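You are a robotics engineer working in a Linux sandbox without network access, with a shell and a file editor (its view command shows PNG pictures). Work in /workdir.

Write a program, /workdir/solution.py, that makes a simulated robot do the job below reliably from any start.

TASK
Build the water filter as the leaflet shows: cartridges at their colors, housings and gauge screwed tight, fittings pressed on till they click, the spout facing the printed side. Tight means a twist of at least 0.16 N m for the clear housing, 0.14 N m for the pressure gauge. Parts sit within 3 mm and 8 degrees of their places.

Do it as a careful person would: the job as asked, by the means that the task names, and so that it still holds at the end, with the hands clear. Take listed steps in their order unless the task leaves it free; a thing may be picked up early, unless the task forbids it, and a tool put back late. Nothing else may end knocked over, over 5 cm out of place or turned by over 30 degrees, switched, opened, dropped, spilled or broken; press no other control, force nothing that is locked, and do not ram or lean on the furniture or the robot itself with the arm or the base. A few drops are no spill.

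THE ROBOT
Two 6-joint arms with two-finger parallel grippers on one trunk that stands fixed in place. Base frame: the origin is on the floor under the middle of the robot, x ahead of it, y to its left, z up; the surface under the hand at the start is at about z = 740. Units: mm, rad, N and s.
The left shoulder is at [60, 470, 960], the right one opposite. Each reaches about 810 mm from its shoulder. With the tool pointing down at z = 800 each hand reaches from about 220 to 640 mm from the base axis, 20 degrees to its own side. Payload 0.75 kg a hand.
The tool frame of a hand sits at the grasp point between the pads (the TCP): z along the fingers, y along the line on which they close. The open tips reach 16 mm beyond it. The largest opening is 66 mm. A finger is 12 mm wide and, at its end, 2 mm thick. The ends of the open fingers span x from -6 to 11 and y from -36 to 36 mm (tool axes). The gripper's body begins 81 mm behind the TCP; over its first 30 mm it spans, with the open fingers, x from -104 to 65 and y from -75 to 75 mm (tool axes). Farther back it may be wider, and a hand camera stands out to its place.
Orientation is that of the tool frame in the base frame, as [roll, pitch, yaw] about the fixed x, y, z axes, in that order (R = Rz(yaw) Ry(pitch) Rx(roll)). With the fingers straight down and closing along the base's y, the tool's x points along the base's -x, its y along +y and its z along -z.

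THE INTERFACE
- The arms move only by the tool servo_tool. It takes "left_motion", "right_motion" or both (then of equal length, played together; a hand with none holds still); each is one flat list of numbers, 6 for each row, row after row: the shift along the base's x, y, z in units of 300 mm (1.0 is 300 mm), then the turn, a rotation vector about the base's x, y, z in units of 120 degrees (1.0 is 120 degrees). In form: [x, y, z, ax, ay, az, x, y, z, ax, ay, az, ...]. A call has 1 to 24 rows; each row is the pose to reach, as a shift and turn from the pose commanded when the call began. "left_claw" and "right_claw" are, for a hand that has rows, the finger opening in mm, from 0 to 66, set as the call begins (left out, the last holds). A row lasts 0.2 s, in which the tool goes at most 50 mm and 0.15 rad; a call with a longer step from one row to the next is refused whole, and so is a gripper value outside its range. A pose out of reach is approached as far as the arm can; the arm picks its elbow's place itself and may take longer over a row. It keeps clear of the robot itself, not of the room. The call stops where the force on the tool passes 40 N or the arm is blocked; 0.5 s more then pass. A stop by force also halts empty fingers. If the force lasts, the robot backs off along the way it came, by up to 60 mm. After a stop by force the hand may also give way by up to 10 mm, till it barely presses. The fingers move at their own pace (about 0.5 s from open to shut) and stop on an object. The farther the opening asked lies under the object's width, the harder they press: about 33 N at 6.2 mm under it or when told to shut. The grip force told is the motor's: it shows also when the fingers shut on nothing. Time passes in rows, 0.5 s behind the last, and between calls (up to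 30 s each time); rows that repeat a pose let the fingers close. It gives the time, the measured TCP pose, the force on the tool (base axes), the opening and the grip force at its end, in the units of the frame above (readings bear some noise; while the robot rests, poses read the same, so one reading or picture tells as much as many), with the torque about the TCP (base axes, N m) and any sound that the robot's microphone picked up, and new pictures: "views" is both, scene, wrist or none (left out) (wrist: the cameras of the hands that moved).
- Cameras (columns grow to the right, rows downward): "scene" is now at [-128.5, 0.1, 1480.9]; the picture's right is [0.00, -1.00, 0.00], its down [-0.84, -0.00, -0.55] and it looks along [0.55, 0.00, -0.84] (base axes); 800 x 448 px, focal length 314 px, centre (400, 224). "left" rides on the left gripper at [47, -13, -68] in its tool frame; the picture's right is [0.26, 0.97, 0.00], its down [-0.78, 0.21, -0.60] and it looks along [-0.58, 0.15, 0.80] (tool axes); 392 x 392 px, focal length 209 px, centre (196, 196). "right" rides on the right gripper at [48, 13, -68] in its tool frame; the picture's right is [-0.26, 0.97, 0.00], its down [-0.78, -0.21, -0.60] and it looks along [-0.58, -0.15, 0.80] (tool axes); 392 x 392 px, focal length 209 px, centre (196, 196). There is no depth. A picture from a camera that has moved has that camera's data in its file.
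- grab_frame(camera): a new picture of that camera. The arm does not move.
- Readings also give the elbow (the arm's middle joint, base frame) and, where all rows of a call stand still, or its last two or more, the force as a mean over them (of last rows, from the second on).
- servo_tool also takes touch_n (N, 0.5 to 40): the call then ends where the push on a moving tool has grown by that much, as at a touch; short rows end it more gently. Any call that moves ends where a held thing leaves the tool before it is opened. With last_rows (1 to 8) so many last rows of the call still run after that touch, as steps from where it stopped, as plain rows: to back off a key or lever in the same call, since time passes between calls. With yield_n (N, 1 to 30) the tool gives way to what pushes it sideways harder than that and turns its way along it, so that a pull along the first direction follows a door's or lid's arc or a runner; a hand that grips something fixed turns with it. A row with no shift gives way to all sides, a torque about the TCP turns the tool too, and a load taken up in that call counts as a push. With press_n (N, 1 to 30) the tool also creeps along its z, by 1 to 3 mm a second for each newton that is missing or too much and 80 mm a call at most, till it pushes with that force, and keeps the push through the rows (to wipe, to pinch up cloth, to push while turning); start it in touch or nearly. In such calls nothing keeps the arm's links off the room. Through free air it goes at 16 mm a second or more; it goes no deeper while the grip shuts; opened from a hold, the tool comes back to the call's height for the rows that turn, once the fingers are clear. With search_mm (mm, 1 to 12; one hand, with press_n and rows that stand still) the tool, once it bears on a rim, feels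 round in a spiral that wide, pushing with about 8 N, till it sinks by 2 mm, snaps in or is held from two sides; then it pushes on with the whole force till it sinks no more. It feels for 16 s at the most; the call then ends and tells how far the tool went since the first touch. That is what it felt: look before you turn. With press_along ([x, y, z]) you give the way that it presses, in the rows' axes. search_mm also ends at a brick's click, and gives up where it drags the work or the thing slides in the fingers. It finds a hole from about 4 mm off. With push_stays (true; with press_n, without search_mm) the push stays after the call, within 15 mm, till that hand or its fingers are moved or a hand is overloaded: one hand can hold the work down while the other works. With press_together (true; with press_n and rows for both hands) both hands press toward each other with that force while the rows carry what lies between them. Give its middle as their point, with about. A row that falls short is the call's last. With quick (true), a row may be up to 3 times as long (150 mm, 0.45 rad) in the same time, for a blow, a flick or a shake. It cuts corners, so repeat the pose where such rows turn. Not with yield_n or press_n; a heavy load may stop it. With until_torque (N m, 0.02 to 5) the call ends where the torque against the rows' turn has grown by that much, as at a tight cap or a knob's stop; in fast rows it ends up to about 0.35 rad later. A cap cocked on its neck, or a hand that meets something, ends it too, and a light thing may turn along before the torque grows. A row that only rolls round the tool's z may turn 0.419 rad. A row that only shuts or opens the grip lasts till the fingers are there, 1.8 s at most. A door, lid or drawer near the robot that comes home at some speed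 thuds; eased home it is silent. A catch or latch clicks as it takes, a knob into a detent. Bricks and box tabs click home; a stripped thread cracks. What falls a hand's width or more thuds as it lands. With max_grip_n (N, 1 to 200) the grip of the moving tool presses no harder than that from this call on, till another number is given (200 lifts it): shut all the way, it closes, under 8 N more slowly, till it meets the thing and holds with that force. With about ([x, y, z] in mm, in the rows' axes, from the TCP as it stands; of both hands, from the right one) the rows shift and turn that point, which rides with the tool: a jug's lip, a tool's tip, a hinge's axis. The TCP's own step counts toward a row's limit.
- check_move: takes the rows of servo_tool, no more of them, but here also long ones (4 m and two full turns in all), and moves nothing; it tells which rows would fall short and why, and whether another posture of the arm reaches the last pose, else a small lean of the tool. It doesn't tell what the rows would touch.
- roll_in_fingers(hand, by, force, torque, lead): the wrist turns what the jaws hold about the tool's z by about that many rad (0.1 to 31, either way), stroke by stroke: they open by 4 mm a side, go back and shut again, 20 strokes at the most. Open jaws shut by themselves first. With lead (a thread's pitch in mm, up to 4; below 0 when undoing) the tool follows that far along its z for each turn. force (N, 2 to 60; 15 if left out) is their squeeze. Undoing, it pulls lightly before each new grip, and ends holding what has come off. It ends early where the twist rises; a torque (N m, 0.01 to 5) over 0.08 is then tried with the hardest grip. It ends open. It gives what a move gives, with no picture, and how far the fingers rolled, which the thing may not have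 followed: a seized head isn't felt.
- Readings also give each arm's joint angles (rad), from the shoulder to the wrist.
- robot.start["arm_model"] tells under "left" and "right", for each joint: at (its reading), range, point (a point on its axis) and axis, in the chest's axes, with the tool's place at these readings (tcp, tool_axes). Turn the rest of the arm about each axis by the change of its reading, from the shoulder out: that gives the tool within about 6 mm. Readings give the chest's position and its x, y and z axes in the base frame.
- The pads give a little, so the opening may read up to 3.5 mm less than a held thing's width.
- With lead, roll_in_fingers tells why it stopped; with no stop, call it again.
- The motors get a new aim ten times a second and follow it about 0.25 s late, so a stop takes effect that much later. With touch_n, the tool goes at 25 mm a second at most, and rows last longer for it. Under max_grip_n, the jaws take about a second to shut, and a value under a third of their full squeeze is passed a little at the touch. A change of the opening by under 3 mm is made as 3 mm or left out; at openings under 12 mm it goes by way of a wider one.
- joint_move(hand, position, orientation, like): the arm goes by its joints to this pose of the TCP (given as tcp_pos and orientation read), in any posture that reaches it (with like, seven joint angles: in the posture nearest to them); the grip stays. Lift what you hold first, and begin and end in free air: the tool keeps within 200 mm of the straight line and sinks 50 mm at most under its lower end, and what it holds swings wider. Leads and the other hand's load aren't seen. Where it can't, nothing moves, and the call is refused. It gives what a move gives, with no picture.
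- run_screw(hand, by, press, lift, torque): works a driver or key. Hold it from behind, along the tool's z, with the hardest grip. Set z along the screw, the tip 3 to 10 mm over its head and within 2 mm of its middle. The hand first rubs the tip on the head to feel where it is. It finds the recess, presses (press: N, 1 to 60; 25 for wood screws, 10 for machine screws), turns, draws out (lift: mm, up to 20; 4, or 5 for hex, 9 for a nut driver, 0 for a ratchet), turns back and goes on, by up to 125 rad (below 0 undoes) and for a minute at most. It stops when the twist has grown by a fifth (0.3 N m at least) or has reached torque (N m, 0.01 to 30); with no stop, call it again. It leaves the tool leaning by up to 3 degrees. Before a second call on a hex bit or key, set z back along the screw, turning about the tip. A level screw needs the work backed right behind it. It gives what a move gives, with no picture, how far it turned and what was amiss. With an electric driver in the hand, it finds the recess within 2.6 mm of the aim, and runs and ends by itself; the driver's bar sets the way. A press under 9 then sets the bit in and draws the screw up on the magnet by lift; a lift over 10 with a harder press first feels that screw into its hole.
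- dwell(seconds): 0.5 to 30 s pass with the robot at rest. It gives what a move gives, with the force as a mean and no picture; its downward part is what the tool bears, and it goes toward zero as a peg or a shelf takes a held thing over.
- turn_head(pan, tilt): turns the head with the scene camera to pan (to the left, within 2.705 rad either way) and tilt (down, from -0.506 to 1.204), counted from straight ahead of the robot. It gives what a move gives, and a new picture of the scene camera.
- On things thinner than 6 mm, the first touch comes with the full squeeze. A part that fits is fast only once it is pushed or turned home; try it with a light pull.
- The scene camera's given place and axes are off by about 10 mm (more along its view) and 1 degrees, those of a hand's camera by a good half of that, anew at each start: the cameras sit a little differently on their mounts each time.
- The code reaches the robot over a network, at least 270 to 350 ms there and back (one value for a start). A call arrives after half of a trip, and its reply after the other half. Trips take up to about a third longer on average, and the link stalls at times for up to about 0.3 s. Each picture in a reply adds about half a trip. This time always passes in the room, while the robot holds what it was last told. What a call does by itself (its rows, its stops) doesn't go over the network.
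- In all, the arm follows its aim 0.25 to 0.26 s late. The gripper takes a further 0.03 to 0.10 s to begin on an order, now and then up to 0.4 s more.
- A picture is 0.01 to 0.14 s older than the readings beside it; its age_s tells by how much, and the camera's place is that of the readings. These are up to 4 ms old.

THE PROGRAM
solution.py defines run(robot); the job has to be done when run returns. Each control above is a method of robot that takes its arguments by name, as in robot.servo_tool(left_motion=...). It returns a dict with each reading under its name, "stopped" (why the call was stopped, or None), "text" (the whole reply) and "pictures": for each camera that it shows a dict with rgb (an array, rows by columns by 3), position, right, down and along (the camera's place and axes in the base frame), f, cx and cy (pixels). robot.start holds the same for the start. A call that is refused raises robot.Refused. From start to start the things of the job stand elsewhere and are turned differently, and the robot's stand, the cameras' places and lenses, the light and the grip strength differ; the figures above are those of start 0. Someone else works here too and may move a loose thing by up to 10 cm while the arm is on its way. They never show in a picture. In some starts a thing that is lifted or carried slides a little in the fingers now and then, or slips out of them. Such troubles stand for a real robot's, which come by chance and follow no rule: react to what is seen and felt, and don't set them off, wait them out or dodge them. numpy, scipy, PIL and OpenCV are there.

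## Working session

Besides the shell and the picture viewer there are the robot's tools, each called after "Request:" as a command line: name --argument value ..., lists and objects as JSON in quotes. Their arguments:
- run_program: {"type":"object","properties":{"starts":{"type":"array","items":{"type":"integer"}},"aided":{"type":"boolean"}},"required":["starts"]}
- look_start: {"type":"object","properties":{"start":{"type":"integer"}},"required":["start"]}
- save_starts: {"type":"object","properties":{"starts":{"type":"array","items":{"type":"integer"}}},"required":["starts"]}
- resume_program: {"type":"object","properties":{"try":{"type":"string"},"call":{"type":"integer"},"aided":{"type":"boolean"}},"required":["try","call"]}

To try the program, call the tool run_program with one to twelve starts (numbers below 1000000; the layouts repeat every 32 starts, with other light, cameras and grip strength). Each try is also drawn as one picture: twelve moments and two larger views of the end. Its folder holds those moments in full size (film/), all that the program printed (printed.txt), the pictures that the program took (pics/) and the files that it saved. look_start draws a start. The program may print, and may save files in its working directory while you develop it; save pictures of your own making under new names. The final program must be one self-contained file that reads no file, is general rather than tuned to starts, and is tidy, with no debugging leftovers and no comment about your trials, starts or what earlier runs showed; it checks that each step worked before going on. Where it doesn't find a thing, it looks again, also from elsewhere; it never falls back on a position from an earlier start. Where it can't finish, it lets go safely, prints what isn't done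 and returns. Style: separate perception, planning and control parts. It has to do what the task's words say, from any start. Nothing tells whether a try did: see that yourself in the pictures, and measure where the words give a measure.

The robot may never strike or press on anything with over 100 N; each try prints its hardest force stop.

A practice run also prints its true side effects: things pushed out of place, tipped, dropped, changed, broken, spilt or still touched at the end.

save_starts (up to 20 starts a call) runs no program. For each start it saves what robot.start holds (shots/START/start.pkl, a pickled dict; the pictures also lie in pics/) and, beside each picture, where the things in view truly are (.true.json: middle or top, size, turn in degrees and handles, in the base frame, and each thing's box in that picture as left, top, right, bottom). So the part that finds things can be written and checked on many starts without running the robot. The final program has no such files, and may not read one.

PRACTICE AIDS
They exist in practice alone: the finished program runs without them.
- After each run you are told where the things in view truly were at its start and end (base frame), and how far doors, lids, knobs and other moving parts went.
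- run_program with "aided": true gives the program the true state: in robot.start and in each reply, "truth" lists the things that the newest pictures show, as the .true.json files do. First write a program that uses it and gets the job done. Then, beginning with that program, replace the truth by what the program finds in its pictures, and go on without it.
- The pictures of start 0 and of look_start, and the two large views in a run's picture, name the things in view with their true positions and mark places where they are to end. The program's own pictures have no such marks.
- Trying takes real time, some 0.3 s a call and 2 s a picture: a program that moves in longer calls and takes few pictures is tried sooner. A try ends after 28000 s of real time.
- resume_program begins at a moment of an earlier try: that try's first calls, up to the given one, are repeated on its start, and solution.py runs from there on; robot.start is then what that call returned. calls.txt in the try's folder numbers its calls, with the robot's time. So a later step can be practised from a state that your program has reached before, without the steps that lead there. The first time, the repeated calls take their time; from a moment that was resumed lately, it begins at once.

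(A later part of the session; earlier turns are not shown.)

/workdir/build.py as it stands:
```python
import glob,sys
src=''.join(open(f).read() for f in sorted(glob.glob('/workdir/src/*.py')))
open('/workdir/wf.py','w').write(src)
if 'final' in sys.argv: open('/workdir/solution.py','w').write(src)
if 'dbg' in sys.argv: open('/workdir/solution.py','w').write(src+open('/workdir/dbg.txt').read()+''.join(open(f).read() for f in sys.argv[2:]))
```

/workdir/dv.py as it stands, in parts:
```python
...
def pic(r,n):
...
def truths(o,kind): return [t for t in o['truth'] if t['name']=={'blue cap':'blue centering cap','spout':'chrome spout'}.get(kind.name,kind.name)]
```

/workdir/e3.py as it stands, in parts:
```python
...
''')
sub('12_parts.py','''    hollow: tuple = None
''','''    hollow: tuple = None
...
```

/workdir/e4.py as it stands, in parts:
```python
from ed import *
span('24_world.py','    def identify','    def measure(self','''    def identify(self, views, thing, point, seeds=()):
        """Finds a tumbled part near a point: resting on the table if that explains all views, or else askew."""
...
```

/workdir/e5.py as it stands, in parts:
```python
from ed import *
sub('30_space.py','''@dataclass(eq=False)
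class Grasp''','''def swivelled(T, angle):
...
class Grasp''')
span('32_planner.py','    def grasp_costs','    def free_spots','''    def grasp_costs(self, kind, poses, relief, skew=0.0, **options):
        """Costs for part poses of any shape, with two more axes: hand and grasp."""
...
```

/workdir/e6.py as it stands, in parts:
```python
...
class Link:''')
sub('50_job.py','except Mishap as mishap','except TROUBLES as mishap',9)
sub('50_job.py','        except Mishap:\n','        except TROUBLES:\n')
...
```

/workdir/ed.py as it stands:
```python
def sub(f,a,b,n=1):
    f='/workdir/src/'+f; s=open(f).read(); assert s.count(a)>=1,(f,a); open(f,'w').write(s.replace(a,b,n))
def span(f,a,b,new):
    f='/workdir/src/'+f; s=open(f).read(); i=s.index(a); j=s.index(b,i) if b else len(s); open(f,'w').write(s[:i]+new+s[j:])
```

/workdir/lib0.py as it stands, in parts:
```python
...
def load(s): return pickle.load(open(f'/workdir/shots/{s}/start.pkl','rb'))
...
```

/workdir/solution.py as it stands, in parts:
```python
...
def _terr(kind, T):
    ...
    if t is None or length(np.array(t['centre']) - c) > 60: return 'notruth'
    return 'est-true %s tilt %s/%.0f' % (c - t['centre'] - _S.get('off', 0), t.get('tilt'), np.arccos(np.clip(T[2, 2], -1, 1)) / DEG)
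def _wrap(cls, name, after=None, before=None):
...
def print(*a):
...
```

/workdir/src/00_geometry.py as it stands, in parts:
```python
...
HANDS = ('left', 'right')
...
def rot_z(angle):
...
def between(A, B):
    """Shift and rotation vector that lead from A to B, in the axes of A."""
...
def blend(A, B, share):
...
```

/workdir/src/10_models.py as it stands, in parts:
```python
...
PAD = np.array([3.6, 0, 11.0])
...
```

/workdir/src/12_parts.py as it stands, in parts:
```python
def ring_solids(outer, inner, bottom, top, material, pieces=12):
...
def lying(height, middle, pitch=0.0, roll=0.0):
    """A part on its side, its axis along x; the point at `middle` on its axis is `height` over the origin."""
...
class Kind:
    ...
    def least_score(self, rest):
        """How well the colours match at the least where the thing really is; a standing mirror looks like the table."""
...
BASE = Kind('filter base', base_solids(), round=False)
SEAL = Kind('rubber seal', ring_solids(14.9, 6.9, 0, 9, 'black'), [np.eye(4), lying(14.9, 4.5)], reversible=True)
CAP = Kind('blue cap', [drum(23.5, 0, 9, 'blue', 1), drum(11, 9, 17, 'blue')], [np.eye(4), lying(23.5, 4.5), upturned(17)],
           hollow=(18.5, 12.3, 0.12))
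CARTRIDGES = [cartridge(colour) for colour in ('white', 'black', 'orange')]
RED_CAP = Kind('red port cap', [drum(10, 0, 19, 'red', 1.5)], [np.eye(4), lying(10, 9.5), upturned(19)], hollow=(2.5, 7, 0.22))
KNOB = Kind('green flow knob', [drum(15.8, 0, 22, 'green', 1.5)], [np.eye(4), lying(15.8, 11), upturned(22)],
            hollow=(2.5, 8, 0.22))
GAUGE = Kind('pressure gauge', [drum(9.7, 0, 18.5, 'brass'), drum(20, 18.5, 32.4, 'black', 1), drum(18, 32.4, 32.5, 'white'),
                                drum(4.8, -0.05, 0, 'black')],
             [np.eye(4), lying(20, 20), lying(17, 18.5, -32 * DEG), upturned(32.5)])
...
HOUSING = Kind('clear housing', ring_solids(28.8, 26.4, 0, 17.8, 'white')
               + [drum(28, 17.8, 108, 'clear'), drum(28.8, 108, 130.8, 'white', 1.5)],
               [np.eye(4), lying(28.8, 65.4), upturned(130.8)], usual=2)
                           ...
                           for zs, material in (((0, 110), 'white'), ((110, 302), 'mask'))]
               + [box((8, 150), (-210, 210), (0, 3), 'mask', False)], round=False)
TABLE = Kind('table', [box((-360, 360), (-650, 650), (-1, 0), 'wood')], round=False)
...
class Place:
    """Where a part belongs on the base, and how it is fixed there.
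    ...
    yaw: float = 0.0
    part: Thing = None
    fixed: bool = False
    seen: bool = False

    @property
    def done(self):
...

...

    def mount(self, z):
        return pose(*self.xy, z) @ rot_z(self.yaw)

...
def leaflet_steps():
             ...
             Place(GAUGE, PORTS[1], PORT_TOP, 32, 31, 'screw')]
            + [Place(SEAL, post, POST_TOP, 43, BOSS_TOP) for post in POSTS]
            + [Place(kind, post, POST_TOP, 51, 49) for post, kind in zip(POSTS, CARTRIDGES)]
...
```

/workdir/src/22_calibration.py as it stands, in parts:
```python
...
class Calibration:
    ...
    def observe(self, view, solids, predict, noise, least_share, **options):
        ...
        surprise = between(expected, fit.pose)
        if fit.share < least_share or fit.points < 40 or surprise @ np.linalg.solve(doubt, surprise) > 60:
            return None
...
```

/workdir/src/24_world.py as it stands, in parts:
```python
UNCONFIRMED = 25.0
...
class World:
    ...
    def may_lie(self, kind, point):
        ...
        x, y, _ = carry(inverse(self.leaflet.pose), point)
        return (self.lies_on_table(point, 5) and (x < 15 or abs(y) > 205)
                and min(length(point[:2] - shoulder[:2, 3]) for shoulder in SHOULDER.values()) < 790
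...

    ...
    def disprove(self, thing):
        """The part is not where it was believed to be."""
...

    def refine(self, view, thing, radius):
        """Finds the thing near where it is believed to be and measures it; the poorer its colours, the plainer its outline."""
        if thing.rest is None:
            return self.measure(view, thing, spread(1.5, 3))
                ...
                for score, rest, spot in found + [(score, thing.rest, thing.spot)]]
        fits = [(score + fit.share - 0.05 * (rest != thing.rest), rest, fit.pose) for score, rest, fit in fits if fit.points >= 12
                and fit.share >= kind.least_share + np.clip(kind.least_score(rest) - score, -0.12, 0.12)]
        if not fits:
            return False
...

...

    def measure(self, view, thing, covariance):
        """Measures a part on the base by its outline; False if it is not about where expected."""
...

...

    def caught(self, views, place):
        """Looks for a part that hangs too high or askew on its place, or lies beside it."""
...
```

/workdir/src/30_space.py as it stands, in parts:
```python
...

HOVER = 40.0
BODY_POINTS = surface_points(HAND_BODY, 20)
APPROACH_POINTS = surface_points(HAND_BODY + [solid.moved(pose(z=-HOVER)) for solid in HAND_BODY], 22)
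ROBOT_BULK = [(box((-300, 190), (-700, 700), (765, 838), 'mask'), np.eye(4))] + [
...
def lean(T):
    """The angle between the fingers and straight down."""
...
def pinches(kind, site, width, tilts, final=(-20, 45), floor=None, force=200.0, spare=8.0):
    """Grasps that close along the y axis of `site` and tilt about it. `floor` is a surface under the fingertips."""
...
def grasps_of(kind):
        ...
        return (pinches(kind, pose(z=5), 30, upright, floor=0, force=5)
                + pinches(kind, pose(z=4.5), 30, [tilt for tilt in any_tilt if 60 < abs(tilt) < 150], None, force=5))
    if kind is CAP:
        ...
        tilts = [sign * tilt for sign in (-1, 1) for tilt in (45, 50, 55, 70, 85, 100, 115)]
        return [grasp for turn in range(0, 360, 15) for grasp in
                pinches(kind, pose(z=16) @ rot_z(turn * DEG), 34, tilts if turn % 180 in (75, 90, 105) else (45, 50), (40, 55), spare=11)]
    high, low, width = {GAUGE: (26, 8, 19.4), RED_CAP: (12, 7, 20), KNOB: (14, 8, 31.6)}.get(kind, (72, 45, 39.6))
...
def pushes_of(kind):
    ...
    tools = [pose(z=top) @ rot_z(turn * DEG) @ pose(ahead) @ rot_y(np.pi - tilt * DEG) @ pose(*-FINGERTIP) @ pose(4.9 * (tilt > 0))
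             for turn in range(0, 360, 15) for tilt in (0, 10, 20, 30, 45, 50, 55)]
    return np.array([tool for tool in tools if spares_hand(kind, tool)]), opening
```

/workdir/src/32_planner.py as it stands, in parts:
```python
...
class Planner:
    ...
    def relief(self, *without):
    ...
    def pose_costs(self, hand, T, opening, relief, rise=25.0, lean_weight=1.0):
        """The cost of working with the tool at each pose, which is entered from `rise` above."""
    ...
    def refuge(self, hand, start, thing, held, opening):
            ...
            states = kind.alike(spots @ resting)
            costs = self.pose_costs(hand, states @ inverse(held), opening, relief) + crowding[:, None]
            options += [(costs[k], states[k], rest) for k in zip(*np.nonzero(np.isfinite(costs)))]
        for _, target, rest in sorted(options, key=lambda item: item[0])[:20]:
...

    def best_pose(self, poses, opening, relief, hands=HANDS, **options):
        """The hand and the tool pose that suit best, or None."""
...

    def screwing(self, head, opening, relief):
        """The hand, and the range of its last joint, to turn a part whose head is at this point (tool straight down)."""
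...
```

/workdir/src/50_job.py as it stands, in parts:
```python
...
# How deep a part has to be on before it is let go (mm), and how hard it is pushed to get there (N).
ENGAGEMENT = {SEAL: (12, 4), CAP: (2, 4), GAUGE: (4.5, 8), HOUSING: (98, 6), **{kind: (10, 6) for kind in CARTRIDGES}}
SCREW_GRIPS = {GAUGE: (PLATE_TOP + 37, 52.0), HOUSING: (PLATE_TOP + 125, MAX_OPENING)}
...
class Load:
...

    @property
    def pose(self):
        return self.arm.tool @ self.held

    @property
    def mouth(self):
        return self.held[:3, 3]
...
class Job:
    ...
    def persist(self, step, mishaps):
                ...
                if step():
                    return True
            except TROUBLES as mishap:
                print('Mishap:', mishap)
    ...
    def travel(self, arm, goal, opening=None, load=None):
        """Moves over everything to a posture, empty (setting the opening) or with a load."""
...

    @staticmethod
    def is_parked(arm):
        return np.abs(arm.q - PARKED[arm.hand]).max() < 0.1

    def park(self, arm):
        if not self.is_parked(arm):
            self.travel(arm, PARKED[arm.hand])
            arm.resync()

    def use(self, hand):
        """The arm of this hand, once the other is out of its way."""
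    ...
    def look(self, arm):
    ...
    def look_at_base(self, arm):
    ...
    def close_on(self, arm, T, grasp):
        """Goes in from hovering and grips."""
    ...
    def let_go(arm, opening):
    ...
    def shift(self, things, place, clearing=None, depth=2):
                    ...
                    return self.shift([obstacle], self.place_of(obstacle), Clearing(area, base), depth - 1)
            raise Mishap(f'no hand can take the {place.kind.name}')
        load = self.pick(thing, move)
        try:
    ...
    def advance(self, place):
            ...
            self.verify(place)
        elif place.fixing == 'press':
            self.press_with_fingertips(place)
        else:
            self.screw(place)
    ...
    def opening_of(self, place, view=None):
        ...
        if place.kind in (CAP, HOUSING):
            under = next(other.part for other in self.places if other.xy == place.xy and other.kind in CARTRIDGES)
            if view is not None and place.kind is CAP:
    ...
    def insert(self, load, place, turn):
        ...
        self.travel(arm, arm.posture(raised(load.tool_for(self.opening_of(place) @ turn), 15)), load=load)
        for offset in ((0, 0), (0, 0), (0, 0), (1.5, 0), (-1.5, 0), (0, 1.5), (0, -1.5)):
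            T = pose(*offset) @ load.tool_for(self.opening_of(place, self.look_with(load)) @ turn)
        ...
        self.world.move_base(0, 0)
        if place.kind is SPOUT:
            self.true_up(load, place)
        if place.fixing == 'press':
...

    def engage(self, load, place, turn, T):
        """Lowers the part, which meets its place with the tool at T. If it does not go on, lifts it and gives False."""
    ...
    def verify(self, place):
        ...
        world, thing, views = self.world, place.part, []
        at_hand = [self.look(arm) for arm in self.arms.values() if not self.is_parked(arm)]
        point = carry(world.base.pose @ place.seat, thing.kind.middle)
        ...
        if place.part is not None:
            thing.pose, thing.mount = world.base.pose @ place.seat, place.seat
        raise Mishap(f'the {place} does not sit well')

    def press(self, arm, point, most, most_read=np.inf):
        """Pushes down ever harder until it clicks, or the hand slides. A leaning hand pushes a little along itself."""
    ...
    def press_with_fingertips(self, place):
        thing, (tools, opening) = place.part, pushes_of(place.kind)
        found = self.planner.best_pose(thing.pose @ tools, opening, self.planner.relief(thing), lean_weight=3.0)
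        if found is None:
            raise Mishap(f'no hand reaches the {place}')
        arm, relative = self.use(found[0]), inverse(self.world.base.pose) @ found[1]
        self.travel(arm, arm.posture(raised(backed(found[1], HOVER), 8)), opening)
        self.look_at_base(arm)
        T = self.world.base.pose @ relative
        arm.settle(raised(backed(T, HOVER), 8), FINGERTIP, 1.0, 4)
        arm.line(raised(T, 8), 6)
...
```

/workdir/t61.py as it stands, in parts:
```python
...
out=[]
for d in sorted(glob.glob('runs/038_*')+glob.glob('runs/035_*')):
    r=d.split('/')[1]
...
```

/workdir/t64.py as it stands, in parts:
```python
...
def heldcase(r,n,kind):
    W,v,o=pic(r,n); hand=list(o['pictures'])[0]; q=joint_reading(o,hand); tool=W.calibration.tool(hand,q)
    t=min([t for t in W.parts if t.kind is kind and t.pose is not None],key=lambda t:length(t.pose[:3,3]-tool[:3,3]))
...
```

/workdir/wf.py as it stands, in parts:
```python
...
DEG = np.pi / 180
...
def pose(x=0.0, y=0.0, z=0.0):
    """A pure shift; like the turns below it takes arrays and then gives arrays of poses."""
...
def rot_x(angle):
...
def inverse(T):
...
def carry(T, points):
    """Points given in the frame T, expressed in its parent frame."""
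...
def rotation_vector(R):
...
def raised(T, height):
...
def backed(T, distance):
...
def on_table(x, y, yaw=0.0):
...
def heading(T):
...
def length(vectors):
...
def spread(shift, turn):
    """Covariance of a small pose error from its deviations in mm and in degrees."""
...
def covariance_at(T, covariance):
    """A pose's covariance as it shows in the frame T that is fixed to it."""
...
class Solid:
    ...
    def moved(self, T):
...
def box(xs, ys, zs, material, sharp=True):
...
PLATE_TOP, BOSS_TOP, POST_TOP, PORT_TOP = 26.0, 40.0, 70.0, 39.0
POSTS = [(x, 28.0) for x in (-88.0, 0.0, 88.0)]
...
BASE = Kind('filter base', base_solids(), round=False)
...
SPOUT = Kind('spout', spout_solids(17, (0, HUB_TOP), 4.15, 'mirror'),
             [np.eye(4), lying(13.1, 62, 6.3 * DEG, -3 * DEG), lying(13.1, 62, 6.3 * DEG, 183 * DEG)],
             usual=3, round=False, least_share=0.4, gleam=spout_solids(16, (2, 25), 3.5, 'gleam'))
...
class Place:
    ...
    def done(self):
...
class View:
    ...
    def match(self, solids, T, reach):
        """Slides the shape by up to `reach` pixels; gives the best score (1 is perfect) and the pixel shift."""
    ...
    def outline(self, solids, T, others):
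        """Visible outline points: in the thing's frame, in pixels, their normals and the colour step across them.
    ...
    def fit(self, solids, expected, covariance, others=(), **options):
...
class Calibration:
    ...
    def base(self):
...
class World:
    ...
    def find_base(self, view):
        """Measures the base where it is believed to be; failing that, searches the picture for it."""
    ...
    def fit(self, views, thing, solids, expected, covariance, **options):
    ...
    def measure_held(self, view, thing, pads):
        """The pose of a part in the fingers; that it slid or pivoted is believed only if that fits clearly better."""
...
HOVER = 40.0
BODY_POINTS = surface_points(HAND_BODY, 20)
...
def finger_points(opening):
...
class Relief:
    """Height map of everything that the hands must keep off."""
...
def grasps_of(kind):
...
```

```bash
cd /workdir; python3 - <<'E'
from ed import *
sub('12_parts.py',"ring_solids(14.9, 6.9, 0, 9, 'black'), [np.eye(4), lying(14.9, 4.5)]","ring_solids(14.6, 7, 0, 8, 'black'), [np.eye(4), lying(14.9, 4)]")
sub('30_space.py',"pinches(kind, pose(z=4.5), 30, [tilt","pinches(kind, pose(z=4), 30, [tilt")
E
sed -n 76,147p src/10_models.py; cat > t66.py <<'E'
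from t64 import *
import re
for kind in [SEAL,CAP,*CARTRIDGES,RED_CAP,KNOB,GAUGE,HOUSING]:
    E=[];sh=[];E2=[];B=[]
    for d in sorted(glob.glob('runs/038_*')):
        r=d.split('/')[1]; L=open(d+'/t.txt').read().split('\n')
        for i,l in enumerate(L):
            m=re.match(r'\s*held p(\d+) %s share'%kind.name,l)
            if m and 'base p'+m[1] in L[i-1] and 'gripped' in L[i-2]:
                W,v,o,t,tool,tr,off=heldcase(r,int(m[1]),kind)
                if not tr or tr['tilt'] not in (0,1,179,180): continue
                c=np.array(tr['centre'])+off; T=pose(*(c-kind.middle))
                f=W.fit([v],t,kind.solids,T,covariance_at(pose(*-kind.middle),spread((2,2,2.5),(3,3,.01))))
                R=tool[:3,:3].T
                E.append(np.r_[R@(carry(f.pose,kind.middle)-c),(R@rotation_vector(f.pose@inverse(T))/DEG)[:2]]); sh.append(f.share)
                g=W.measure_held(v,t,tool@pose(*PAD))
                if g: E2.append(np.r_[R@(carry(g.pose,kind.middle)-c),lean(g.pose@rot_x(np.pi))/DEG]); B.append(R@(carry(t.pose,kind.middle)-c))
    print(kind.name,len(E),'free mean',np.mean(E,0),'sd',np.std(E,0),'share %.3f'%np.mean(sh),'\n    used',np.mean(E2,0),np.std(E2,0),'belief',np.mean(B,0),np.std(B,0))
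E
time python3 t66.py
```

```text
    @cached_property
    def axis(self):
        """The direction in which it is longest."""
        return np.linalg.svd(self.vertices - self.vertices.mean(0), full_matrices=False)[2][0]

    def moved(self, T):
        return Solid(carry(T, self.vertices), self.material, self.sharp)


def box(xs, ys, zs, material, sharp=True):
    return Solid(np.array(list(product(xs, ys, zs)), float), material, sharp)


def drum(radius, bottom, top, material, chamfer=0.0, x=0.0, y=0.0, sharp=True, sides=32):
    """An upright cylinder whose upper edge may be chamfered."""
    rings = [(bottom, radius), (top - chamfer, radius)] + [(top, radius - chamfer)] * (chamfer > 0)
    angles = np.arange(sides) * 2 * np.pi / sides
    scale = 2 / (1 + np.cos(np.pi / sides))
    return Solid(np.array([(x + scale * r * np.cos(a), y + scale * r * np.sin(a), z) for z, r in rings for a in angles]),
                 material, sharp)


def rod(radius, start, end, material, chamfer=0.0):
    """A cylinder between two points (x, z) of the xz plane."""
    step = np.subtract(end, start)
    upright = drum(radius, 0, length(step), material, chamfer, sides=16)
    return upright.moved(pose(start[0], 0, start[1]) @ rot_y(np.arctan2(*step)))


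def surface_points(solids, gap):
    """Points all over the solids, about `gap` apart; corners come first."""
    points = [solid.vertices for solid in solids]
    for solid in solids:
        for corners in solid.vertices[ConvexHull(solid.vertices).simplices]:
            n = int(np.ptp(corners, axis=0).max() / gap * 1.5) + 1
            points.append(np.array([(i, j, n - i - j) for i in range(n + 1) for j in range(n + 1 - i)]) @ corners / n)
    points = np.vstack(points)
    return points[np.unique(np.round(points / gap), axis=0, return_index=True)[1]]


def finger_solids(opening):
    """The ends of both fingers in the tool frame, and masks for their upper parts."""
    tip = [(8.5, 0, 16.4), (-1.3, 0, 16.4), (8.5, 1.8, 16.4), (-1.3, 2, 16.4), (13, 2, -8), (-9.3, 2.2, -8),
           (13, 11, -8), (-9.3, 11, -8), (18.7, 4, -32), (-18.3, 4.6, -32), (18.7, 22, -32), (-18.3, 19, -32)]
    root = [(x, y, z) for xs, ys, z in (((-20, 22), (1, 22), -24), ((-32, 34), (1, 32), -44), ((-30, 32), (1, 34), -62))
            for x in xs for y in ys]
    return [Solid((np.array(corners) + (0, opening / 2, 0)) * (1, side, 1), material, material != 'mask')
            for corners, material in ((tip, 'black'), (root, 'mask')) for side in (-1, 1)]


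HAND_BODY = [box((-36, 30), (-78, 78), (-110, -70), 'mask'), box((-114, -36), (-24, 24), (-150, -92), 'mask'),
             drum(15, -27, 27, 'mask', sides=12).moved(pose(50, 0, -82) @ rot_x(np.pi / 2)),
             drum(38, -245, -110, 'mask', sides=8)]
TCP = np.zeros(3)
PAD = np.array([3.6, 0, 11.0])
FINGERTIP = np.array([3.6, 0, 16.4])

PLATE_TOP, BOSS_TOP, POST_TOP, PORT_TOP = 26.0, 40.0, 70.0, 39.0
POSTS = [(x, 28.0) for x in (-88.0, 0.0, 88.0)]
PORTS = [(x, -44.0) for x in (-124.0, -62.0, 0.0, 62.0, 124.0)]


def base_solids():
    plate = [(sx * (150 - inset), sy * (68 - inset), z) for sx in (-1, 1) for sy in (-1, 1)
             for z, inset in ((3, 1.5), (4.5, 0), (PLATE_TOP - 1.5, 0), (PLATE_TOP, 1.5))]
    return ([Solid(np.array(plate), 'white')]
            + [box((x - 34, x + 34), (-22, -6), (PLATE_TOP, PLATE_TOP + 0.1), colour)
               for x, colour in ((0, 'black'), (88, 'orange'))]
            + [drum(23, PLATE_TOP, BOSS_TOP, 'white', 0, *post) for post in POSTS]
            + [drum(5.9, BOSS_TOP, POST_TOP, 'grey', 2, *post) for post in POSTS]
            + [drum(4.9, PLATE_TOP, PORT_TOP, 'brass' if k == 1 else 'grey', 1.5, *port) for k, port in enumerate(PORTS)])
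rubber seal 30 free mean [ 0.23  0.07  0.02  0.82 -0.6 ] sd [0.6  0.47 0.77 0.58 1.18] share 0.970 
    used [0.17 0.03 0.09 0.4 ] [0.58 0.46 0.55 0.31] belief [ 0.08 -0.01  0.31] [0.8  0.46 1.02]
blue cap 28 free mean [ 0.13 -0.    0.15 -1.14 -1.17] sd [0.57 0.56 0.48 1.09 0.77] share 0.944 
    used [ 0.14  0.06 -0.24  0.6 ] [0.6  0.57 0.65 1.35] belief [-0.04  0.04 -0.35] [0.83 0.54 0.71]
white cartridge 9 free mean [ 0.13 -0.28 -1.04  0.37 -0.09] sd [0.73 0.52 0.49 0.26 0.57] share 0.917 
    used [ 0.22 -0.18 -1.05  0.41] [0.8  0.53 0.4  0.19] belief [ 0.05 -0.16 -0.63] [0.97 0.54 0.95]
black cartridge 9 free mean [-0.48  0.08  0.33  0.1   0.54] sd [0.49 0.5  0.36 0.21 0.25] share 0.955 
    used [-0.3   0.    0.07  0.4 ] [0.45 0.5  0.29 0.2 ] belief [-0.01 -0.11 -0.08] [0.72 0.54 0.36]
orange cartridge 9 free mean [ 0.22 -0.01 -0.59 -0.18 -0.23] sd [0.53 0.41 0.21 0.35 0.24] share 0.874 
    used [ 0.22 -0.02 -0.57  0.41] [0.49 0.41 0.17 0.16] belief [ 0.53 -0.14 -0.25] [0.52 0.46 0.35]
red port cap 9 free mean [ 0.03  0.12  0.14 -0.01 -0.3 ] sd [0.32 0.47 0.6  0.42 0.38] share 0.904 
    used [0.03 0.07 0.05 0.33] [0.29 0.45 0.64 0.14] belief [ 0.22  0.02 -0.23] [0.68 0.48 1.48]
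green flow knob 9 free mean [ 0.07  0.25 -0.4   0.6   0.48] sd [0.49 0.35 0.47 1.19 1.12] share 0.876 
    used [ 0.13  0.25 -0.42  0.32] [0.5  0.32 0.39 0.25] belief [-0.24  0.18 -0.36] [0.83 0.36 0.52]
pressure gauge 9 free mean [ 0.12 -0.12  1.02 -0.03  1.54] sd [0.54 0.65 0.44 0.55 0.48] share 0.985 
    used [ 0.08 -0.13  0.81  1.19] [0.54 0.67 0.45 0.31] belief [ 0.21 -0.22 -1.35] [0.85 0.63 1.81]
clear housing 27 free mean [ 0.01 -0.22  0.68  0.26  0.3 ] sd [0.79 0.59 0.47 0.43 0.58] share 0.833 
    used [-0.07 -0.12  0.64  0.57] [0.67 0.6  0.45 0.32] belief [ 0.03 -0.07  0.23] [0.77 0.7  0.97]
real	1m16.568s
user	1m15.759s
sys	0m0.191s
```

```bash
cd /workdir; for s in 52 56 58 62 63; do echo "== $s"; awk '/STEP blue cap/{f=1} /STEP clear/{f=0} f' runs/038_start$s/t.txt | grep -E "held|enter|glide left [1-9]|Mishap|pick|measure.*cartr" | sed -E 's/ +/ /g; s/blue cap //; s/ q \[.*//; s/\[[0-9]+ p[0-9]+ [0-9]+s\]//; s/cost.*lean/lean/; s/to \[.*\]//; s/share //; s/est-true//' | awk '/pick/{printf "\n"} {printf "%s |", $0} /enter/{printf "\n   "}' | sed -E 's/held (p[0-9]+) ([0-9.]+) (n[0-9]+) \[[^]]*\]/\1/g; s/measure p[0-9]+ [a-z]+ cartridge ok ([0-9.]+) n[0-9]+ \[[^]]*\]/C/g' | cut -c1-300; echo; done
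```

```text
== 52

 pick left lean 0>0  rest None  | p118  [-0.1 0.5 0.8] tilt 0/0 | measure p118 white cartridge FAIL 0.00 n0 [-0. -0. 0. -0. 0. 0.]  [ 0.1 -0.3 1.5] tilt 0/1 | enter left 0.4 [ 0.9 -0.3 3.6 -0.4 -0.2 -0. ] F -1.2 |
    p119  [-0.7 -0. 0.5] tilt 0/0 |
 pick left lean 0>0  rest None  | p124  [-0.8 0.2 0.7] tilt 0/0 | C  [ 0.6 -0. -0.3] tilt 0/0 | enter left 4.8 [-0.7 0.4 -0.8 -0. 0.1 -0.1] F 5.5 |
    p125  [-0.5 0.6 0.5] tilt 0/0 | C  [ 0.6 0.1 -0.3] tilt 0/0 | enter left 4.1 [-1.3 1.2 -0.1 0. 0.4 0.2] F 4.3 |
    p126  [-0.5 -0.1 -0.5] tilt 3/0 | C  [-0.2 -0.5 -0.3] tilt 0/1 | enter left 3.5 [-1.4 0.4 0.5 0. 0.1 -0.1] F 4.5 |
    p127  [-0.9 -0.1 0. ] tilt 2/0 | C  [-0.1 -0.3 -0.3] tilt 0/1 | enter left 3.7 [-1.5 1.5 0.3 0.1 0. -0.1] F 4.3 |
    p128  [-0.7 0. -0.3] tilt 3/0 | C  [-0.2 -0.2 -0.3] tilt 0/0 | enter left 0.1 [-0.8 0.6 3.9 -0.1 0.1 0.4] F -1.1 |
    p129  [-0.5 0.4 0.4] tilt 2/0 |
 pick left lean 10>10  rest None  | p134  [-0.9 0.3 0.3] tilt 0/0 | C  [-0.4 0.4 0.6] tilt 0/0 | enter left 0.1 [ 0.7 -0.1 3.9 -0.1 -0.1 -0.1] F -3.9 |
    p135  [-0.2 0.8 0.5] tilt 0/0 |

== 56

 pick left lean 10>10  rest None  | p129  [-0.3 -0.1 0.9] tilt 0/0 | measure p129 white cartridge FAIL 0.00 n0 [ 0. 0. 0. -0. -0. 0.]  [ 0.5 -0.8 1.1] tilt 0/1 | enter left -0.7 [ 1.3 -0.8 4.7 -0.6 -0.2 0.2] F -2.9 |
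    p130  [-0.5 -0.6 0.3] tilt 0/0 |
 pick left lean 0>0  rest None  | p135  [-0.4 0.1 -0.3] tilt 0/0 | C  [ 0.2 -0.5 -0.2] tilt 0/1 | enter left 3.9 [-0.5 0.4 0.1 -0.1 -0. 0.2] F 5.4 |
    p136  [-0.8 -0.3 -0.4] tilt 0/0 | C  [ 0.4 -0.8 -0.2] tilt 0/1 | enter left 3.1 [ 0. 0.8 0.9 -0.1 -0.1 0.1] F 5.4 |
    p137  [-0.7 -0.3 0.1] tilt 1/0 | C  [ 0.7 -1.4 -0.2] tilt 0/1 | enter left 2.8 [-0.4 1.2 1.2 0.2 0.1 -0.1] F 5.3 |
    p138  [-1. -0.5 -1.3] tilt 3/0 | C  [ 0.8 -1.5 -0.1] tilt 0/1 | enter left 2.8 [ 0.4 1.2 1.2 -0.2 -0. 0.2] F 5.5 |
    p139  [ 0. 0.1 -1.1] tilt 3/0 | C  [ 0.9 -0.6 -0.1] tilt 0/1 | enter left 2.5 [-1.1 0.4 1.5 -0.1 -0.2 -0.2] F 5.4 |
    p140  [-0.4 -1.1 -1. ] tilt 3/0 | C  [ 0.8 -0.8 -0.1] tilt 0/1 | enter left -1.6 [ 0.9 0.1 5.6 -0.4 -0.1 0. ] F 0.1 |
    p141  [ 0. -0.6 -1. ] tilt 4/1 |
 pick right lean 30>30  rest None  | p146  [-1. -0.6 0.2] tilt 0/0 | C  [-0.1 0.7 -0.3] tilt 180/1 | enter left -0.9 [ 0.1 1.4 4.9 0.6 -0.4 0.1] F -1.2 |
    p147  [-1.3 -0.4 0.5] tilt 1/1 |

== 58

 pick right lean 0>0  rest None  | p129  [-0.9 1.4 -0.4] tilt 0/0 | measure p129 white cartridge FAIL 0.00 n0 [ 0. 0. -0. 0. 0. 0.]  [-1.1 1.3 1.4] tilt 0/0 | enter left 0.3 [ 0.1 -0.5 3.7 0.2 -0.2 0.1] F -1.1 |
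    p130  [-0.3 0.6 0.2] tilt 0/0 |
 pick left lean 0>0  rest None  | p135  [-0.3 0.5 0.5] tilt 1/1 | C  [ 0.4 -0.6 0.2] tilt 0/1 | enter left -1.2 [-0. -1.7 5.2 -0.7 -0.5 -0.2] F -0.9 |
    p136  [-0.6 0. -0.1] tilt 1/1 |
 pick left lean 0>0  rest None  | p141  [0.5 0.3 0.4] tilt 0/0 | C  [0.7 0.2 0.4] tilt 0/0 | enter left 3.8 [-0.7 2.3 0.2 0.2 0.3 0.1] F 4.1 |
    p142  [ 0.8 0.5 -0.1] tilt 0/1 | C  [0.8 0. 0.3] tilt 0/1 | enter left 3.2 [-0.9 0.5 0.8 0.5 -0.2 -0.1] F 4.1 |
    p143  [ 0.4 0.2 -0.8] tilt 1/0 | C  [ 0.8 -0.1 0.4] tilt 0/1 | enter left -0.6 [ 0.6 -1.4 4.6 -0.6 -0.3 0. ] F -1.0 |
    p144  [-0.2 -0.3 -0.2] tilt 2/1 |

== 62

 pick left lean 0>0  rest None  | p123  [-0.2 -0.6 0.5] tilt 0/0 | measure p123 white cartridge FAIL 0.00 n0 [ 0. 0. 0. 0. 0. -0.]  [0. 0.2 2.2] tilt 0/0 | enter left 0.4 [ 1.4 -1.2 3.6 -0.3 -0.6 -0.1] F 0.8 |
    p124  [-0.4 -0.8 -0.3] tilt 1/0 |
 pick left lean 0>0  rest None  | p129  [-0.1 -0.5 1. ] tilt 1/0 | C  [ 0.8 -0.9 -0.1] tilt 0/0 | enter left -1.2 [ 1.2 0.3 5.2 -0.4 -0.6 -0. ] F 0.3 |
    p130  [-0.4 -0. 0.4] tilt 1/1 |
 pick left lean 10>10  rest None  | p135  [ 0.2 -0.7 0.5] tilt 0/0 | C  [ 1.4 -1.2 0.4] tilt 0/1 | enter left 3.4 [ 0.3 0.3 0.6 -0. 0.1 0.4] F 5.5 |
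    p136  [-0.4 -0.4 -0.4] tilt 1/0 | C  [ 1.3 -0.6 0.4] tilt 0/1 | enter left 3.8 [-1.3 0.9 0.2 0.1 -0. 0.1] F 5.2 |
    p137  [ 0.2 -0.5 -0.1] tilt 1/0 | C  [ 1.4 -0.7 0.4] tilt 0/1 | enter left 3.6 [-2. 1.5 0.4 0.3 0.4 -0. ] F 4.1 |
    p138  [-0.2 -0.6 -0.6] tilt 2/0 | C  [ 1.4 -0.8 0.4] tilt 0/1 | enter left 3.3 [ 0.8 -0.5 0.7 -0. -0. -0.1] F 4.9 |
    p139  [ 0.5 -1.2 -0.6] tilt 2/0 | C  [ 1.4 -0.9 0.4] tilt 0/1 | enter left 3.5 [-1.4 1.5 0.5 0.3 0.3 0.1] F 5.8 |
    p140  [-0.5 -0.3 -0.1] tilt 2/0 | C  [ 1.2 -0.8 0.4] tilt 0/1 | enter left 3.0 [-0.3 1.3 1. 0.4 0.3 -0.3] F 4.7 |
    p141  [ 0.2 -0.2 -0.8] tilt 2/0 | C  [ 1.3 -0.8 0.4] tilt 0/1 | enter left 3.5 [-1.9 -0.5 0.5 0.2 0.1 -0.1] F 4.6 |
    p142  [ 0.9 -0.5 -1.1] tilt 2/0 | glide left 2.0 [-0.2 0.8 -2. 0.3 -0.1 -0.1] F 3.2  |!! Mishap: the of stage 3 does not go on  |
 pick left lean 10>10  rest None  | p146  [ 0. -0.4 1. ] tilt 0/0 | C  [ 1.1 -0.9 0.4] tilt 0/1 | enter left 4.1 [-2.2 0.5 -0.1 -0.1 -0.1 0.1] F 4.1 |
    p147  [-0.6 -0.3 0.2] tilt 2/0 | C  [ 1.1 -0.9 0.4] tilt 0/1 | enter left 2.6 [-0.1 -0.6 1.4 0.1 -0.2 -0.2] F 4.3 |
    p148  [-0.3 -0.4 -0.1] tilt 3/1 | C  [ 1.3 -0.9 0.4] tilt 0/1 | enter left 2.7 [-1.3 -0.1 1.3 -0. 0.3 -0. ] F 4.5 |
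    p149  [ 0.3 -0.3 -1.1] tilt 3/0 | C  [ 1.3 -0.8 0.4] tilt 0/1 | enter left 2.7 [-1.3 0.3 1.3 0.1 0.1 0.1] F 4.9 |
    p150  [-0.1 -0.7 -0.9] tilt 3/0 | C  [ 1.5 -0.8 0.4] tilt 0/1 | enter left 0.3 [ 0.7 0.2 3.7 -0. -0.2 0. ] F -1.6 |
    p151  [ 0.3 -0.6 -0.2] tilt 3/1 |

== 63

 pick left lean 0>0  rest None  | p115  [-0.4 0.7 -0.8] tilt 0/0 | measure p115 white cartridge FAIL 0.00 n0 [ 0. -0. 0. 0. -0. -0.]  [-1.2 0.2 2. ] tilt 0/0 | enter left 0.4 [-0.2 0.3 3.6 -0.2 -0.4 0.1] F -2.0 |
    p116  [-1.1 0.8 0. ] tilt 1/0 |
 pick left lean 0>0  rest None  | p121  [-0.9 1.7 -1.6] tilt 0/7 | C  [ 0.7 0.3 -0.3] tilt 0/0 | enter left -0.3 [ 1.2 -1.5 4.3 -0.7 -0.8 -0.2] F -1.3 |
    p122  [-0.3 1.2 -0.8] tilt 8/5 |
 pick left lean 10>10  rest None  | p127  [-0.3 0.7 0.5] tilt 0/0 | C  [0.1 0.6 1. ] tilt 0/0 | enter left -1.5 [ 0.7 0.7 5.5 -0.2 -0.5 -0.1] F -1.9 |
    p128  [-0.1 1.1 0. ] tilt 1/1 |
```

```bash
cd /workdir; cat > t67.py <<'E'
from t64 import *
import re,collections
R=collections.defaultdict(list)
for d in sorted(glob.glob('runs/038_*')+glob.glob('runs/035_*')):
    r=d.split('/')[1]; L=open(d+'/t.txt').read().split('\n'); seen={}; done=set()
    for i,l in enumerate(L):
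        m=re.match(r'\s*measure p(\d+) (\w+ cartridge) ',l)
        if not m: continue
        kind=[k for k in CARTRIDGES if k.name==m[2]][0]; post=POSTS[CARTRIDGES.index(kind)]
        W,v,o=pic(r,int(m[1])); t=[t for t in W.parts if t.kind is kind][0]
        cap='held' in L[i-1] and 'blue cap' in L[i-1]
        if cap:
            if kind in done: continue
            done.add(kind)
            h=list(o['pictures'])[0]
        if not W.find_base(v): continue
        tr,b=truths(o,kind),truths(o,BASE)
        if not tr or not b or tr[0]['tilt'] not in (0,180): continue
        seat=pose(*post,49); B=W.base.pose
        true=carry(inverse(on_table(*b[0]['centre'][:2],heading(B))),np.array(tr[0]['centre'],float))[:2]-post
        def err(T): return carry(inverse(B),carry(T,(0,0,90)))[:2]-post-true
        tag=kind.name[:5]+(' cap' if cap else ' sit')
        sight=(inverse(B)@v.camera)[:2,3]-post; sight/=length(sight); Rm=np.array([sight,[-sight[1],sight[0]]])
        R[tag+' post'].append(Rm@-true)
        for name,cov in (('free',spread((.6,.6,2),(2,2,.01))),('flat',spread((.6,.6,2),(.1,.1,.01))),('flatz',spread((.6,.6,.3),(.1,.1,.01)))):
            f=W.fit([v],t,kind.solids,B@seat,cov,tries=4); R[tag+' '+name].append(Rm@err(f.pose))
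        if cap: R[tag+' before'].append(Rm@err(t.pose))
for k in sorted(R): a=np.array(R[k]); print(k,len(a),a.mean(0),a.std(0),'rms %.2f max %.2f'%(np.sqrt((a**2).sum(1).mean()),length(a).max()))
E
time python3 t67.py
```

```text
black cap before 12 [-0.73  0.11] [0.69 0.52] rms 1.14 max 2.08
black cap flat 12 [-0.49  0.13] [0.46 0.49] rms 0.84 max 1.73
black cap flatz 12 [-0.44  0.13] [0.48 0.48] rms 0.82 max 1.74
black cap free 12 [-1.15  0.15] [0.44 0.55] rms 1.35 max 2.14
black cap post 12 [-0.61  0.15] [0.5  0.57] rms 0.98 max 1.45
black sit flat 13 [-0.33  0.11] [0.4  0.42] rms 0.68 max 1.19
black sit flatz 13 [-0.33  0.11] [0.4  0.42] rms 0.68 max 1.16
black sit free 13 [-0.71  0.13] [0.74 0.45] rms 1.13 max 2.06
black sit post 13 [-0.56  0.11] [0.53 0.53] rms 0.95 max 1.44
orang cap before 12 [ 0.14 -0.01] [0.75 0.56] rms 0.95 max 2.21
orang cap flat 12 [-0.21 -0.07] [0.78 0.43] rms 0.92 max 1.63
orang cap flatz 12 [-0.16 -0.08] [0.74 0.43] rms 0.88 max 1.51
orang cap free 12 [-0.62 -0.15] [0.94 0.49] rms 1.24 max 2.43
orang cap post 12 [-0.03  0.04] [0.73 0.58] rms 0.93 max 1.72
orang sit flat 88 [0.43 0.04] [0.59 0.66] rms 0.98 max 2.02
orang sit flatz 88 [0.14 0.08] [0.53 0.68] rms 0.88 max 1.99
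orang sit free 88 [1.95 0.05] [1.64 0.81] rms 2.68 max 5.83
orang sit post 88 [0.13 0.11] [0.54 0.58] rms 0.81 max 1.60
white cap before 12 [ 0.57 -0.24] [0.61 0.76] rms 1.15 max 1.68
white cap flat 12 [-0.24  0.16] [0.65 0.8 ] rms 1.07 max 1.80
white cap flatz 12 [-0.24  0.16] [0.65 0.8 ] rms 1.07 max 1.80
white cap free 12 [-0.24  0.16] [0.65 0.8 ] rms 1.07 max 1.80
white cap post 12 [-0.24  0.16] [0.65 0.8 ] rms 1.07 max 1.80
white sit flat 14 [0.07 0.13] [0.65 0.42] rms 0.79 max 1.50
white sit flatz 14 [-0.53  0.08] [0.66 0.36] rms 0.92 max 1.89
white sit free 14 [0.44 0.15] [0.8  0.48] rms 1.04 max 1.52
white sit post 14 [-0.14  0.08] [0.75 0.59] rms 0.97 max 1.64
real	0m44.241s
user	0m43.579s
sys	0m0.209s
```

```bash
cd /workdir; cat > t68.py <<'E'
from dv import *
R=Relief([(s,on_table(500,0)) for s in SPOUT.solids])
for k,g in enumerate(grasps_of(SPOUT)):
    if not g.final: continue
    T=on_table(500,0)@g.tool; H=raised(backed(T,HOVER),4); d=-T[:2,2]
    pts=np.vstack([finger_points(56),BODY_POINTS])
    m=max([m for m in (0,2,4,6,8,12,16) if R.clear(carry(H,pts),m)],default=-1)
    print(k,'dir %.0f lean %.0f margin %d'%(np.degrees(np.arctan2(d[1],d[0])),lean(T)/DEG,m),end=' | ')
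E
python3 t68.py
```

```text
0 dir -180 lean 45 margin 16 | 1 dir -180 lean 50 margin 16 | 2 dir -165 lean 45 margin 16 | 3 dir -165 lean 50 margin 16 | 4 dir -150 lean 45 margin 16 | 5 dir -150 lean 50 margin 16 | 6 dir -135 lean 45 margin 16 | 7 dir -135 lean 50 margin 16 | 8 dir -120 lean 45 margin 16 | 9 dir -120 lean 50 margin 16 | 17 dir -105 lean 45 margin 16 | 18 dir -105 lean 50 margin 16 | 19 dir -105 lean 55 margin 16 | 31 dir -90 lean 45 margin 16 | 32 dir -90 lean 50 margin 16 | 33 dir -90 lean 55 margin 16 | 45 dir -75 lean 45 margin 6 | 46 dir -75 lean 50 margin 8 | 47 dir -75 lean 55 margin 8 | 52 dir -60 lean 45 margin -1 | 53 dir -60 lean 50 margin 0 | 54 dir -45 lean 50 margin -1 | 55 dir 60 lean 50 margin 0 | 63 dir 75 lean 45 margin 6 | 64 dir 75 lean 50 margin 8 | 65 dir 75 lean 55 margin 8 | 77 dir 90 lean 45 margin 16 | 78 dir 90 lean 50 margin 16 | 79 dir 90 lean 55 margin 16 | 91 dir 105 lean 45 margin 16 | 92 dir 105 lean 50 margin 16 | 93 dir 105 lean 55 margin 16 | 98 dir 120 lean 45 margin 16 | 99 dir 120 lean 50 margin 16 | 100 dir 135 lean 45 margin 16 | 101 dir 135 lean 50 margin 16 | 102 dir 150 lean 45 margin 16 | 103 dir 150 lean 50 margin 16 | 104 dir 165 lean 45 margin 16 | 105 dir 165 lean 50 margin 16 | 
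```

```bash
cd /workdir; python3 - <<'E'
from ed import *
# spout grasps
sub('30_space.py',"""        return [grasp for turn in range(0, 360, 15) for grasp in
                pinches(kind, pose(z=16) @ rot_z(turn * DEG), 34, tilts if turn % 180 in (75, 90, 105) else (45, 50), (40, 55), spare=11)]""",
"""        return [grasp for turn in CLEAR_OF_ARCH for grasp in
                pinches(kind, pose(z=16) @ rot_z(turn * DEG), 34, tilts if abs(turn) >= 75 else (45, 50), (40, 55), spare=11)]""")
sub('30_space.py',"HOVER = 40.0\n","HOVER = 40.0\nCLEAR_OF_ARCH = range(-105, 106, 15)\n")
sub('30_space.py',"for turn in range(0, 360, 15) for tilt in (0, 10, 20, 30, 45, 50, 55)]","for turn in (CLEAR_OF_ARCH if kind is SPOUT else range(0, 360, 15)) for tilt in (0, 10, 20, 30, 45, 50, 55)]")
# leaflet
sub('12_parts.py',"box((8, 150), (-210, 210), (0, 3), 'mask', False)","box((8, 195), (-210, 210), (0, 3), 'mask', False)")
sub('24_world.py',"abs(y) > 205","abs(y) > 222")
sub('12_parts.py',"Place(SEAL, post, POST_TOP, 43, BOSS_TOP)","Place(SEAL, post, POST_TOP - 2, 56, BOSS_TOP)")
sub('12_parts.py',"""    part: Thing = None
    fixed: bool = False
    seen: bool = False
""","""    part: Thing = None
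    fixed: bool = False
    seen: bool = False
    pressed: bool = False
""")
sub('12_parts.py',"""    def mount(self, z):""","""    @property
    def turn_left(self):
        \"\"\"By how much the part still has to be turned to face the right way.\"\"\"
        return between(self.part.mount, self.seat)[5]

    def mount(self, z):""")
sub('22_calibration.py',"fit.points < 40","fit.points < 28")
# refine leniency
span('24_world.py',"        fits = [(score + fit.share - 0.05","        if not fits:","""        fits = [(score + fit.share - 0.05 * (rest != thing.rest), rest, fit.pose) for score, rest, fit in fits
                if self.convinces(thing, score, rest, fit)]
""")
sub('24_world.py',"""    def refine(self, view, thing, radius):
        \"\"\"Finds the thing near where it is believed to be and measures it; the poorer its colours, the plainer its outline.\"\"\"
""","""    @staticmethod
    def convinces(thing, score, rest, fit):
        \"\"\"The poorer the colours and the shorter the outline, the plainer it has to be; less will do where nothing moved.\"\"\"
        kind, unmoved = thing.kind, (np.abs(between(thing.spot, fit.pose)) < np.repeat((2.5, 5 * DEG), 3)).all()
        least = kind.least_share + np.clip(kind.least_score(rest) - score, -0.12, 0.12) + 0.02 * max(0, 20 - fit.points)
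        return fit.points >= 12 and fit.share >= max(0.36, least - 0.15 * (unmoved and thing.doubt < UNCONFIRMED))

    def refine(self, view, thing, radius):
        \"\"\"Finds the thing near where it is believed to be and measures it.\"\"\"
""")
span('24_world.py',"    def measure(self, view, thing, covariance):","    def caught(",'''    def measure(self, view, thing, covariance, turns=(0,)):
        """Measures a part by its outline, trying it at these turns; False if it is not about where expected."""
        fit = max((self.fit([view], thing, thing.kind.solids, thing.pose @ rot_z(turn), covariance, tries=4) for turn in turns),
                  key=lambda fit: fit.points * (1 - 0.45 / max(fit.share, 0.01)))
        if fit.share < thing.kind.least_share or fit.points < 12:
            return False
        thing.pose = fit.pose
        if thing.mount is not None:
            thing.mount = inverse(self.base.pose) @ fit.pose
        return True

    def seat(self, place):
        """Takes the part to be on its seat."""
        place.part.pose, place.part.mount = self.base.pose @ place.seat, place.seat

    def centre_of(self, view, place):
        """The middle of a part that stands upright, with some play, on its post."""
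        if view is not None:
            self.seat(place)
            self.measure(view, place.part, spread((0.6, 0.6, 0.3), (0.1, 0.1, 0.01)))
        return carry(place.part.pose, place.kind.middle)

    def sits(self, view, place):
        """Whether the view shows the part on its seat. A spout that is not pressed on yet may face any way."""
        thing, play = place.part, place.fixing and not place.fixed
        swivels = play and thing.kind is SPOUT
        self.seat(place)
        if not self.measure(view, thing, spread((0.6, 0.6, 2), (2, 2, 0.01 if thing.kind.round else 8)),
                            np.arange(0, 360, 15 if swivels else 360) * DEG):
            return False
        error = between(place.seat, thing.mount @ rot_z(place.turn_left * swivels))
        low, high = (PLATE_TOP - place.lodge - 4, 5) if play else (-2.5, 2.5)
        return length(error[:2]) < 2.5 and low < error[2] < high and length(error[3:]) < 7.5 * DEG

''')
# planner
sub('32_planner.py',"states @ inverse(held), opening, relief) + crowding[:, None]\n","states @ inverse(held), opening, relief) + crowding[:, None] + 10 * (rest >= kind.usual)\n")
span('32_planner.py',"    def best_pose(","    def screwing(",'''    def best_way(self, ways, opening, relief, **options):
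        """Of ways (each a series of tool poses) the one that suits best: the hand and the way's number, or None."""
        costs = np.array([self.pose_costs(hand, ways, opening, relief, **options).sum(1) for hand in HANDS])
        h, k = np.unravel_index(costs.argmin(), costs.shape)
        return (HANDS[h], k) if np.isfinite(costs[h, k]) else None

''')
# job
sub('50_job.py',"SEAL: (12, 4)","SEAL: (5, 4)")
sub('50_job.py',"""            raise Mishap(f'no hand can take the {place.kind.name}')
""","""            for thing in things:
                thing.doubt = UNCONFIRMED
                self.world.disprove(thing)
            raise Mishap(f'no hand can take the {place.kind.name}')
""")
sub('50_job.py',"""        elif place.fixing == 'press':
            self.press_with_fingertips(place)
""","""        elif place.kind is SPOUT and not (place.pressed and abs(place.turn_left) < 3 * DEG):
            self.true_up(place)
        elif place.fixing == 'press':
            self.press_with_fingertips(place)
""")
span('50_job.py',"            under = next(other.part","        return T\n","""            under = next(other for other in self.places if other.xy == place.xy and other.kind in CARTRIDGES)
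            T[:2, 3] = self.world.centre_of(view if place.kind is CAP else None, under)[:2]
""")
sub('50_job.py',"((0, 0), (0, 0), (0, 0), (1.5, 0), (-1.5, 0), (0, 1.5), (0, -1.5))","((0, 0), (0, 0), (0, 0), (1.3, 0), (0, 1.3), (-1.3, 0), (0, -1.3))")
span('50_job.py',"        if place.kind is SPOUT:\n            self.true_up(load, place)","    def engage(",'''        if place.fixing == 'press' and place.kind is not SPOUT:
            self.press(arm, load.mouth, 30, 32)
        self.let_go(arm, load.grasp.opening)

    def true_up(self, place):
        """Grips the spout, which stands loose on its port, and turns it; if it faced nearly right, presses it on."""
        world, thing, left = self.world, place.part, place.turn_left
        grasps = [grasp for grasp in grasps_of(SPOUT) if grasp.final]
        mounts = place.seat @ rot_z(np.array([0, np.clip(left, -30 * DEG, 30 * DEG)]) - left)
        ways = world.base.pose @ mounts @ np.array([[grasp.tool] for grasp in grasps])
        found = self.planner.best_way(ways, grasps[0].opening, self.planner.relief(thing))
        if found is None:
            raise Mishap(f'no hand reaches the {place}')
        arm, grasp = self.use(found[0]), grasps[found[1]]
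        self.travel(arm, arm.posture(raised(backed(ways[found[1], 0], HOVER), 4)), grasp.opening)
        self.look_at_base(arm)
        place.seen, held = False, inverse(grasp.tool)
        self.close_on(arm, world.base.pose @ mounts[0] @ grasp.tool, grasp)
        T = arm.tool @ held @ inverse(mounts[0]) @ mounts[1] @ grasp.tool
        if abs(left) > 6 * DEG:
            arm.follow([arm.posture(blend(arm.tool @ held, T @ held, share) @ grasp.tool) for share in np.linspace(0.2, 1, 5)])
        arm.settle(T, held[:3, 3], 0.4, 5)
        if abs(left) <= 6 * DEG:
            place.pressed = True
            self.press(arm, held[:3, 3], 30, 32)
        self.let_go(arm, grasp.opening)

''')
sub('50_job.py',"at_hand = [self.look(arm) for arm in self.arms.values() if not self.is_parked(arm)]","at_hand = [self.look(arm) for arm in self.arms.values() if not self.is_parked(arm) and place.kind is not SPOUT]")
sub('50_job.py',"""            thing.pose, thing.mount = world.base.pose @ place.seat, place.seat
        raise""","""            world.seat(place)
        raise""")
sub('50_job.py',"found = self.planner.best_pose(thing.pose @ tools, opening,","found = self.planner.best_way(thing.pose @ tools[:, None], opening,")
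sub('50_job.py',"""        arm, relative = self.use(found[0]), inverse(self.world.base.pose) @ found[1]
        self.travel(arm, arm.posture(raised(backed(found[1], HOVER), 8)), opening)
        self.look_at_base(arm)
        T = self.world.base.pose @ relative
""","""        arm, tool = self.use(found[0]), tools[found[1]]
        self.travel(arm, arm.posture(raised(backed(thing.pose @ tool, HOVER), 8)), opening)
        self.look_at_base(arm)
        T = thing.pose @ tool
""")
E
cat ed.py; grep -n "best_pose" src/*.py *.py | grep -v "^wf\|^solution"; python3 build.py; python3 lint.py | grep -v "unused local"; cat src/00_geometry.py | sed -n 1,115p | grep -n "def blend" -A8
```

```text
def sub(f,a,b,n=1):
    f='/workdir/src/'+f; s=open(f).read(); assert s.count(a)>=1,(f,a); open(f,'w').write(s.replace(a,b,n))
def span(f,a,b,new):
    f='/workdir/src/'+f; s=open(f).read(); i=s.index(a); j=s.index(b,i) if b else len(s); open(f,'w').write(s[:i]+new+s[j:])
sim.py:52:        if s.planner.best_pose(p.part.pose@tools,op,s.planner.relief(p.part),lean_weight=3.0) is None: s.log.append('NOPUSH')
x_sp.py:13:        found = job.planner.best_pose(thing.pose @ np.array([g.tool for g in grasps]), 56, job.planner.relief(thing))
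attrs? {'Refused', 'simplices', 'from_euler', 'equations', 'as_rotvec', 'from_matrix', 'as_matrix', 'as_euler'}
long [1595]
82:def blend(A, B, share):
83-    return A @ twist(between(A, B) * share)
84-
85-
86-def raised(T, height):
87-    return pose(z=height) @ T
88-
89-
90-def backed(T, distance):
```

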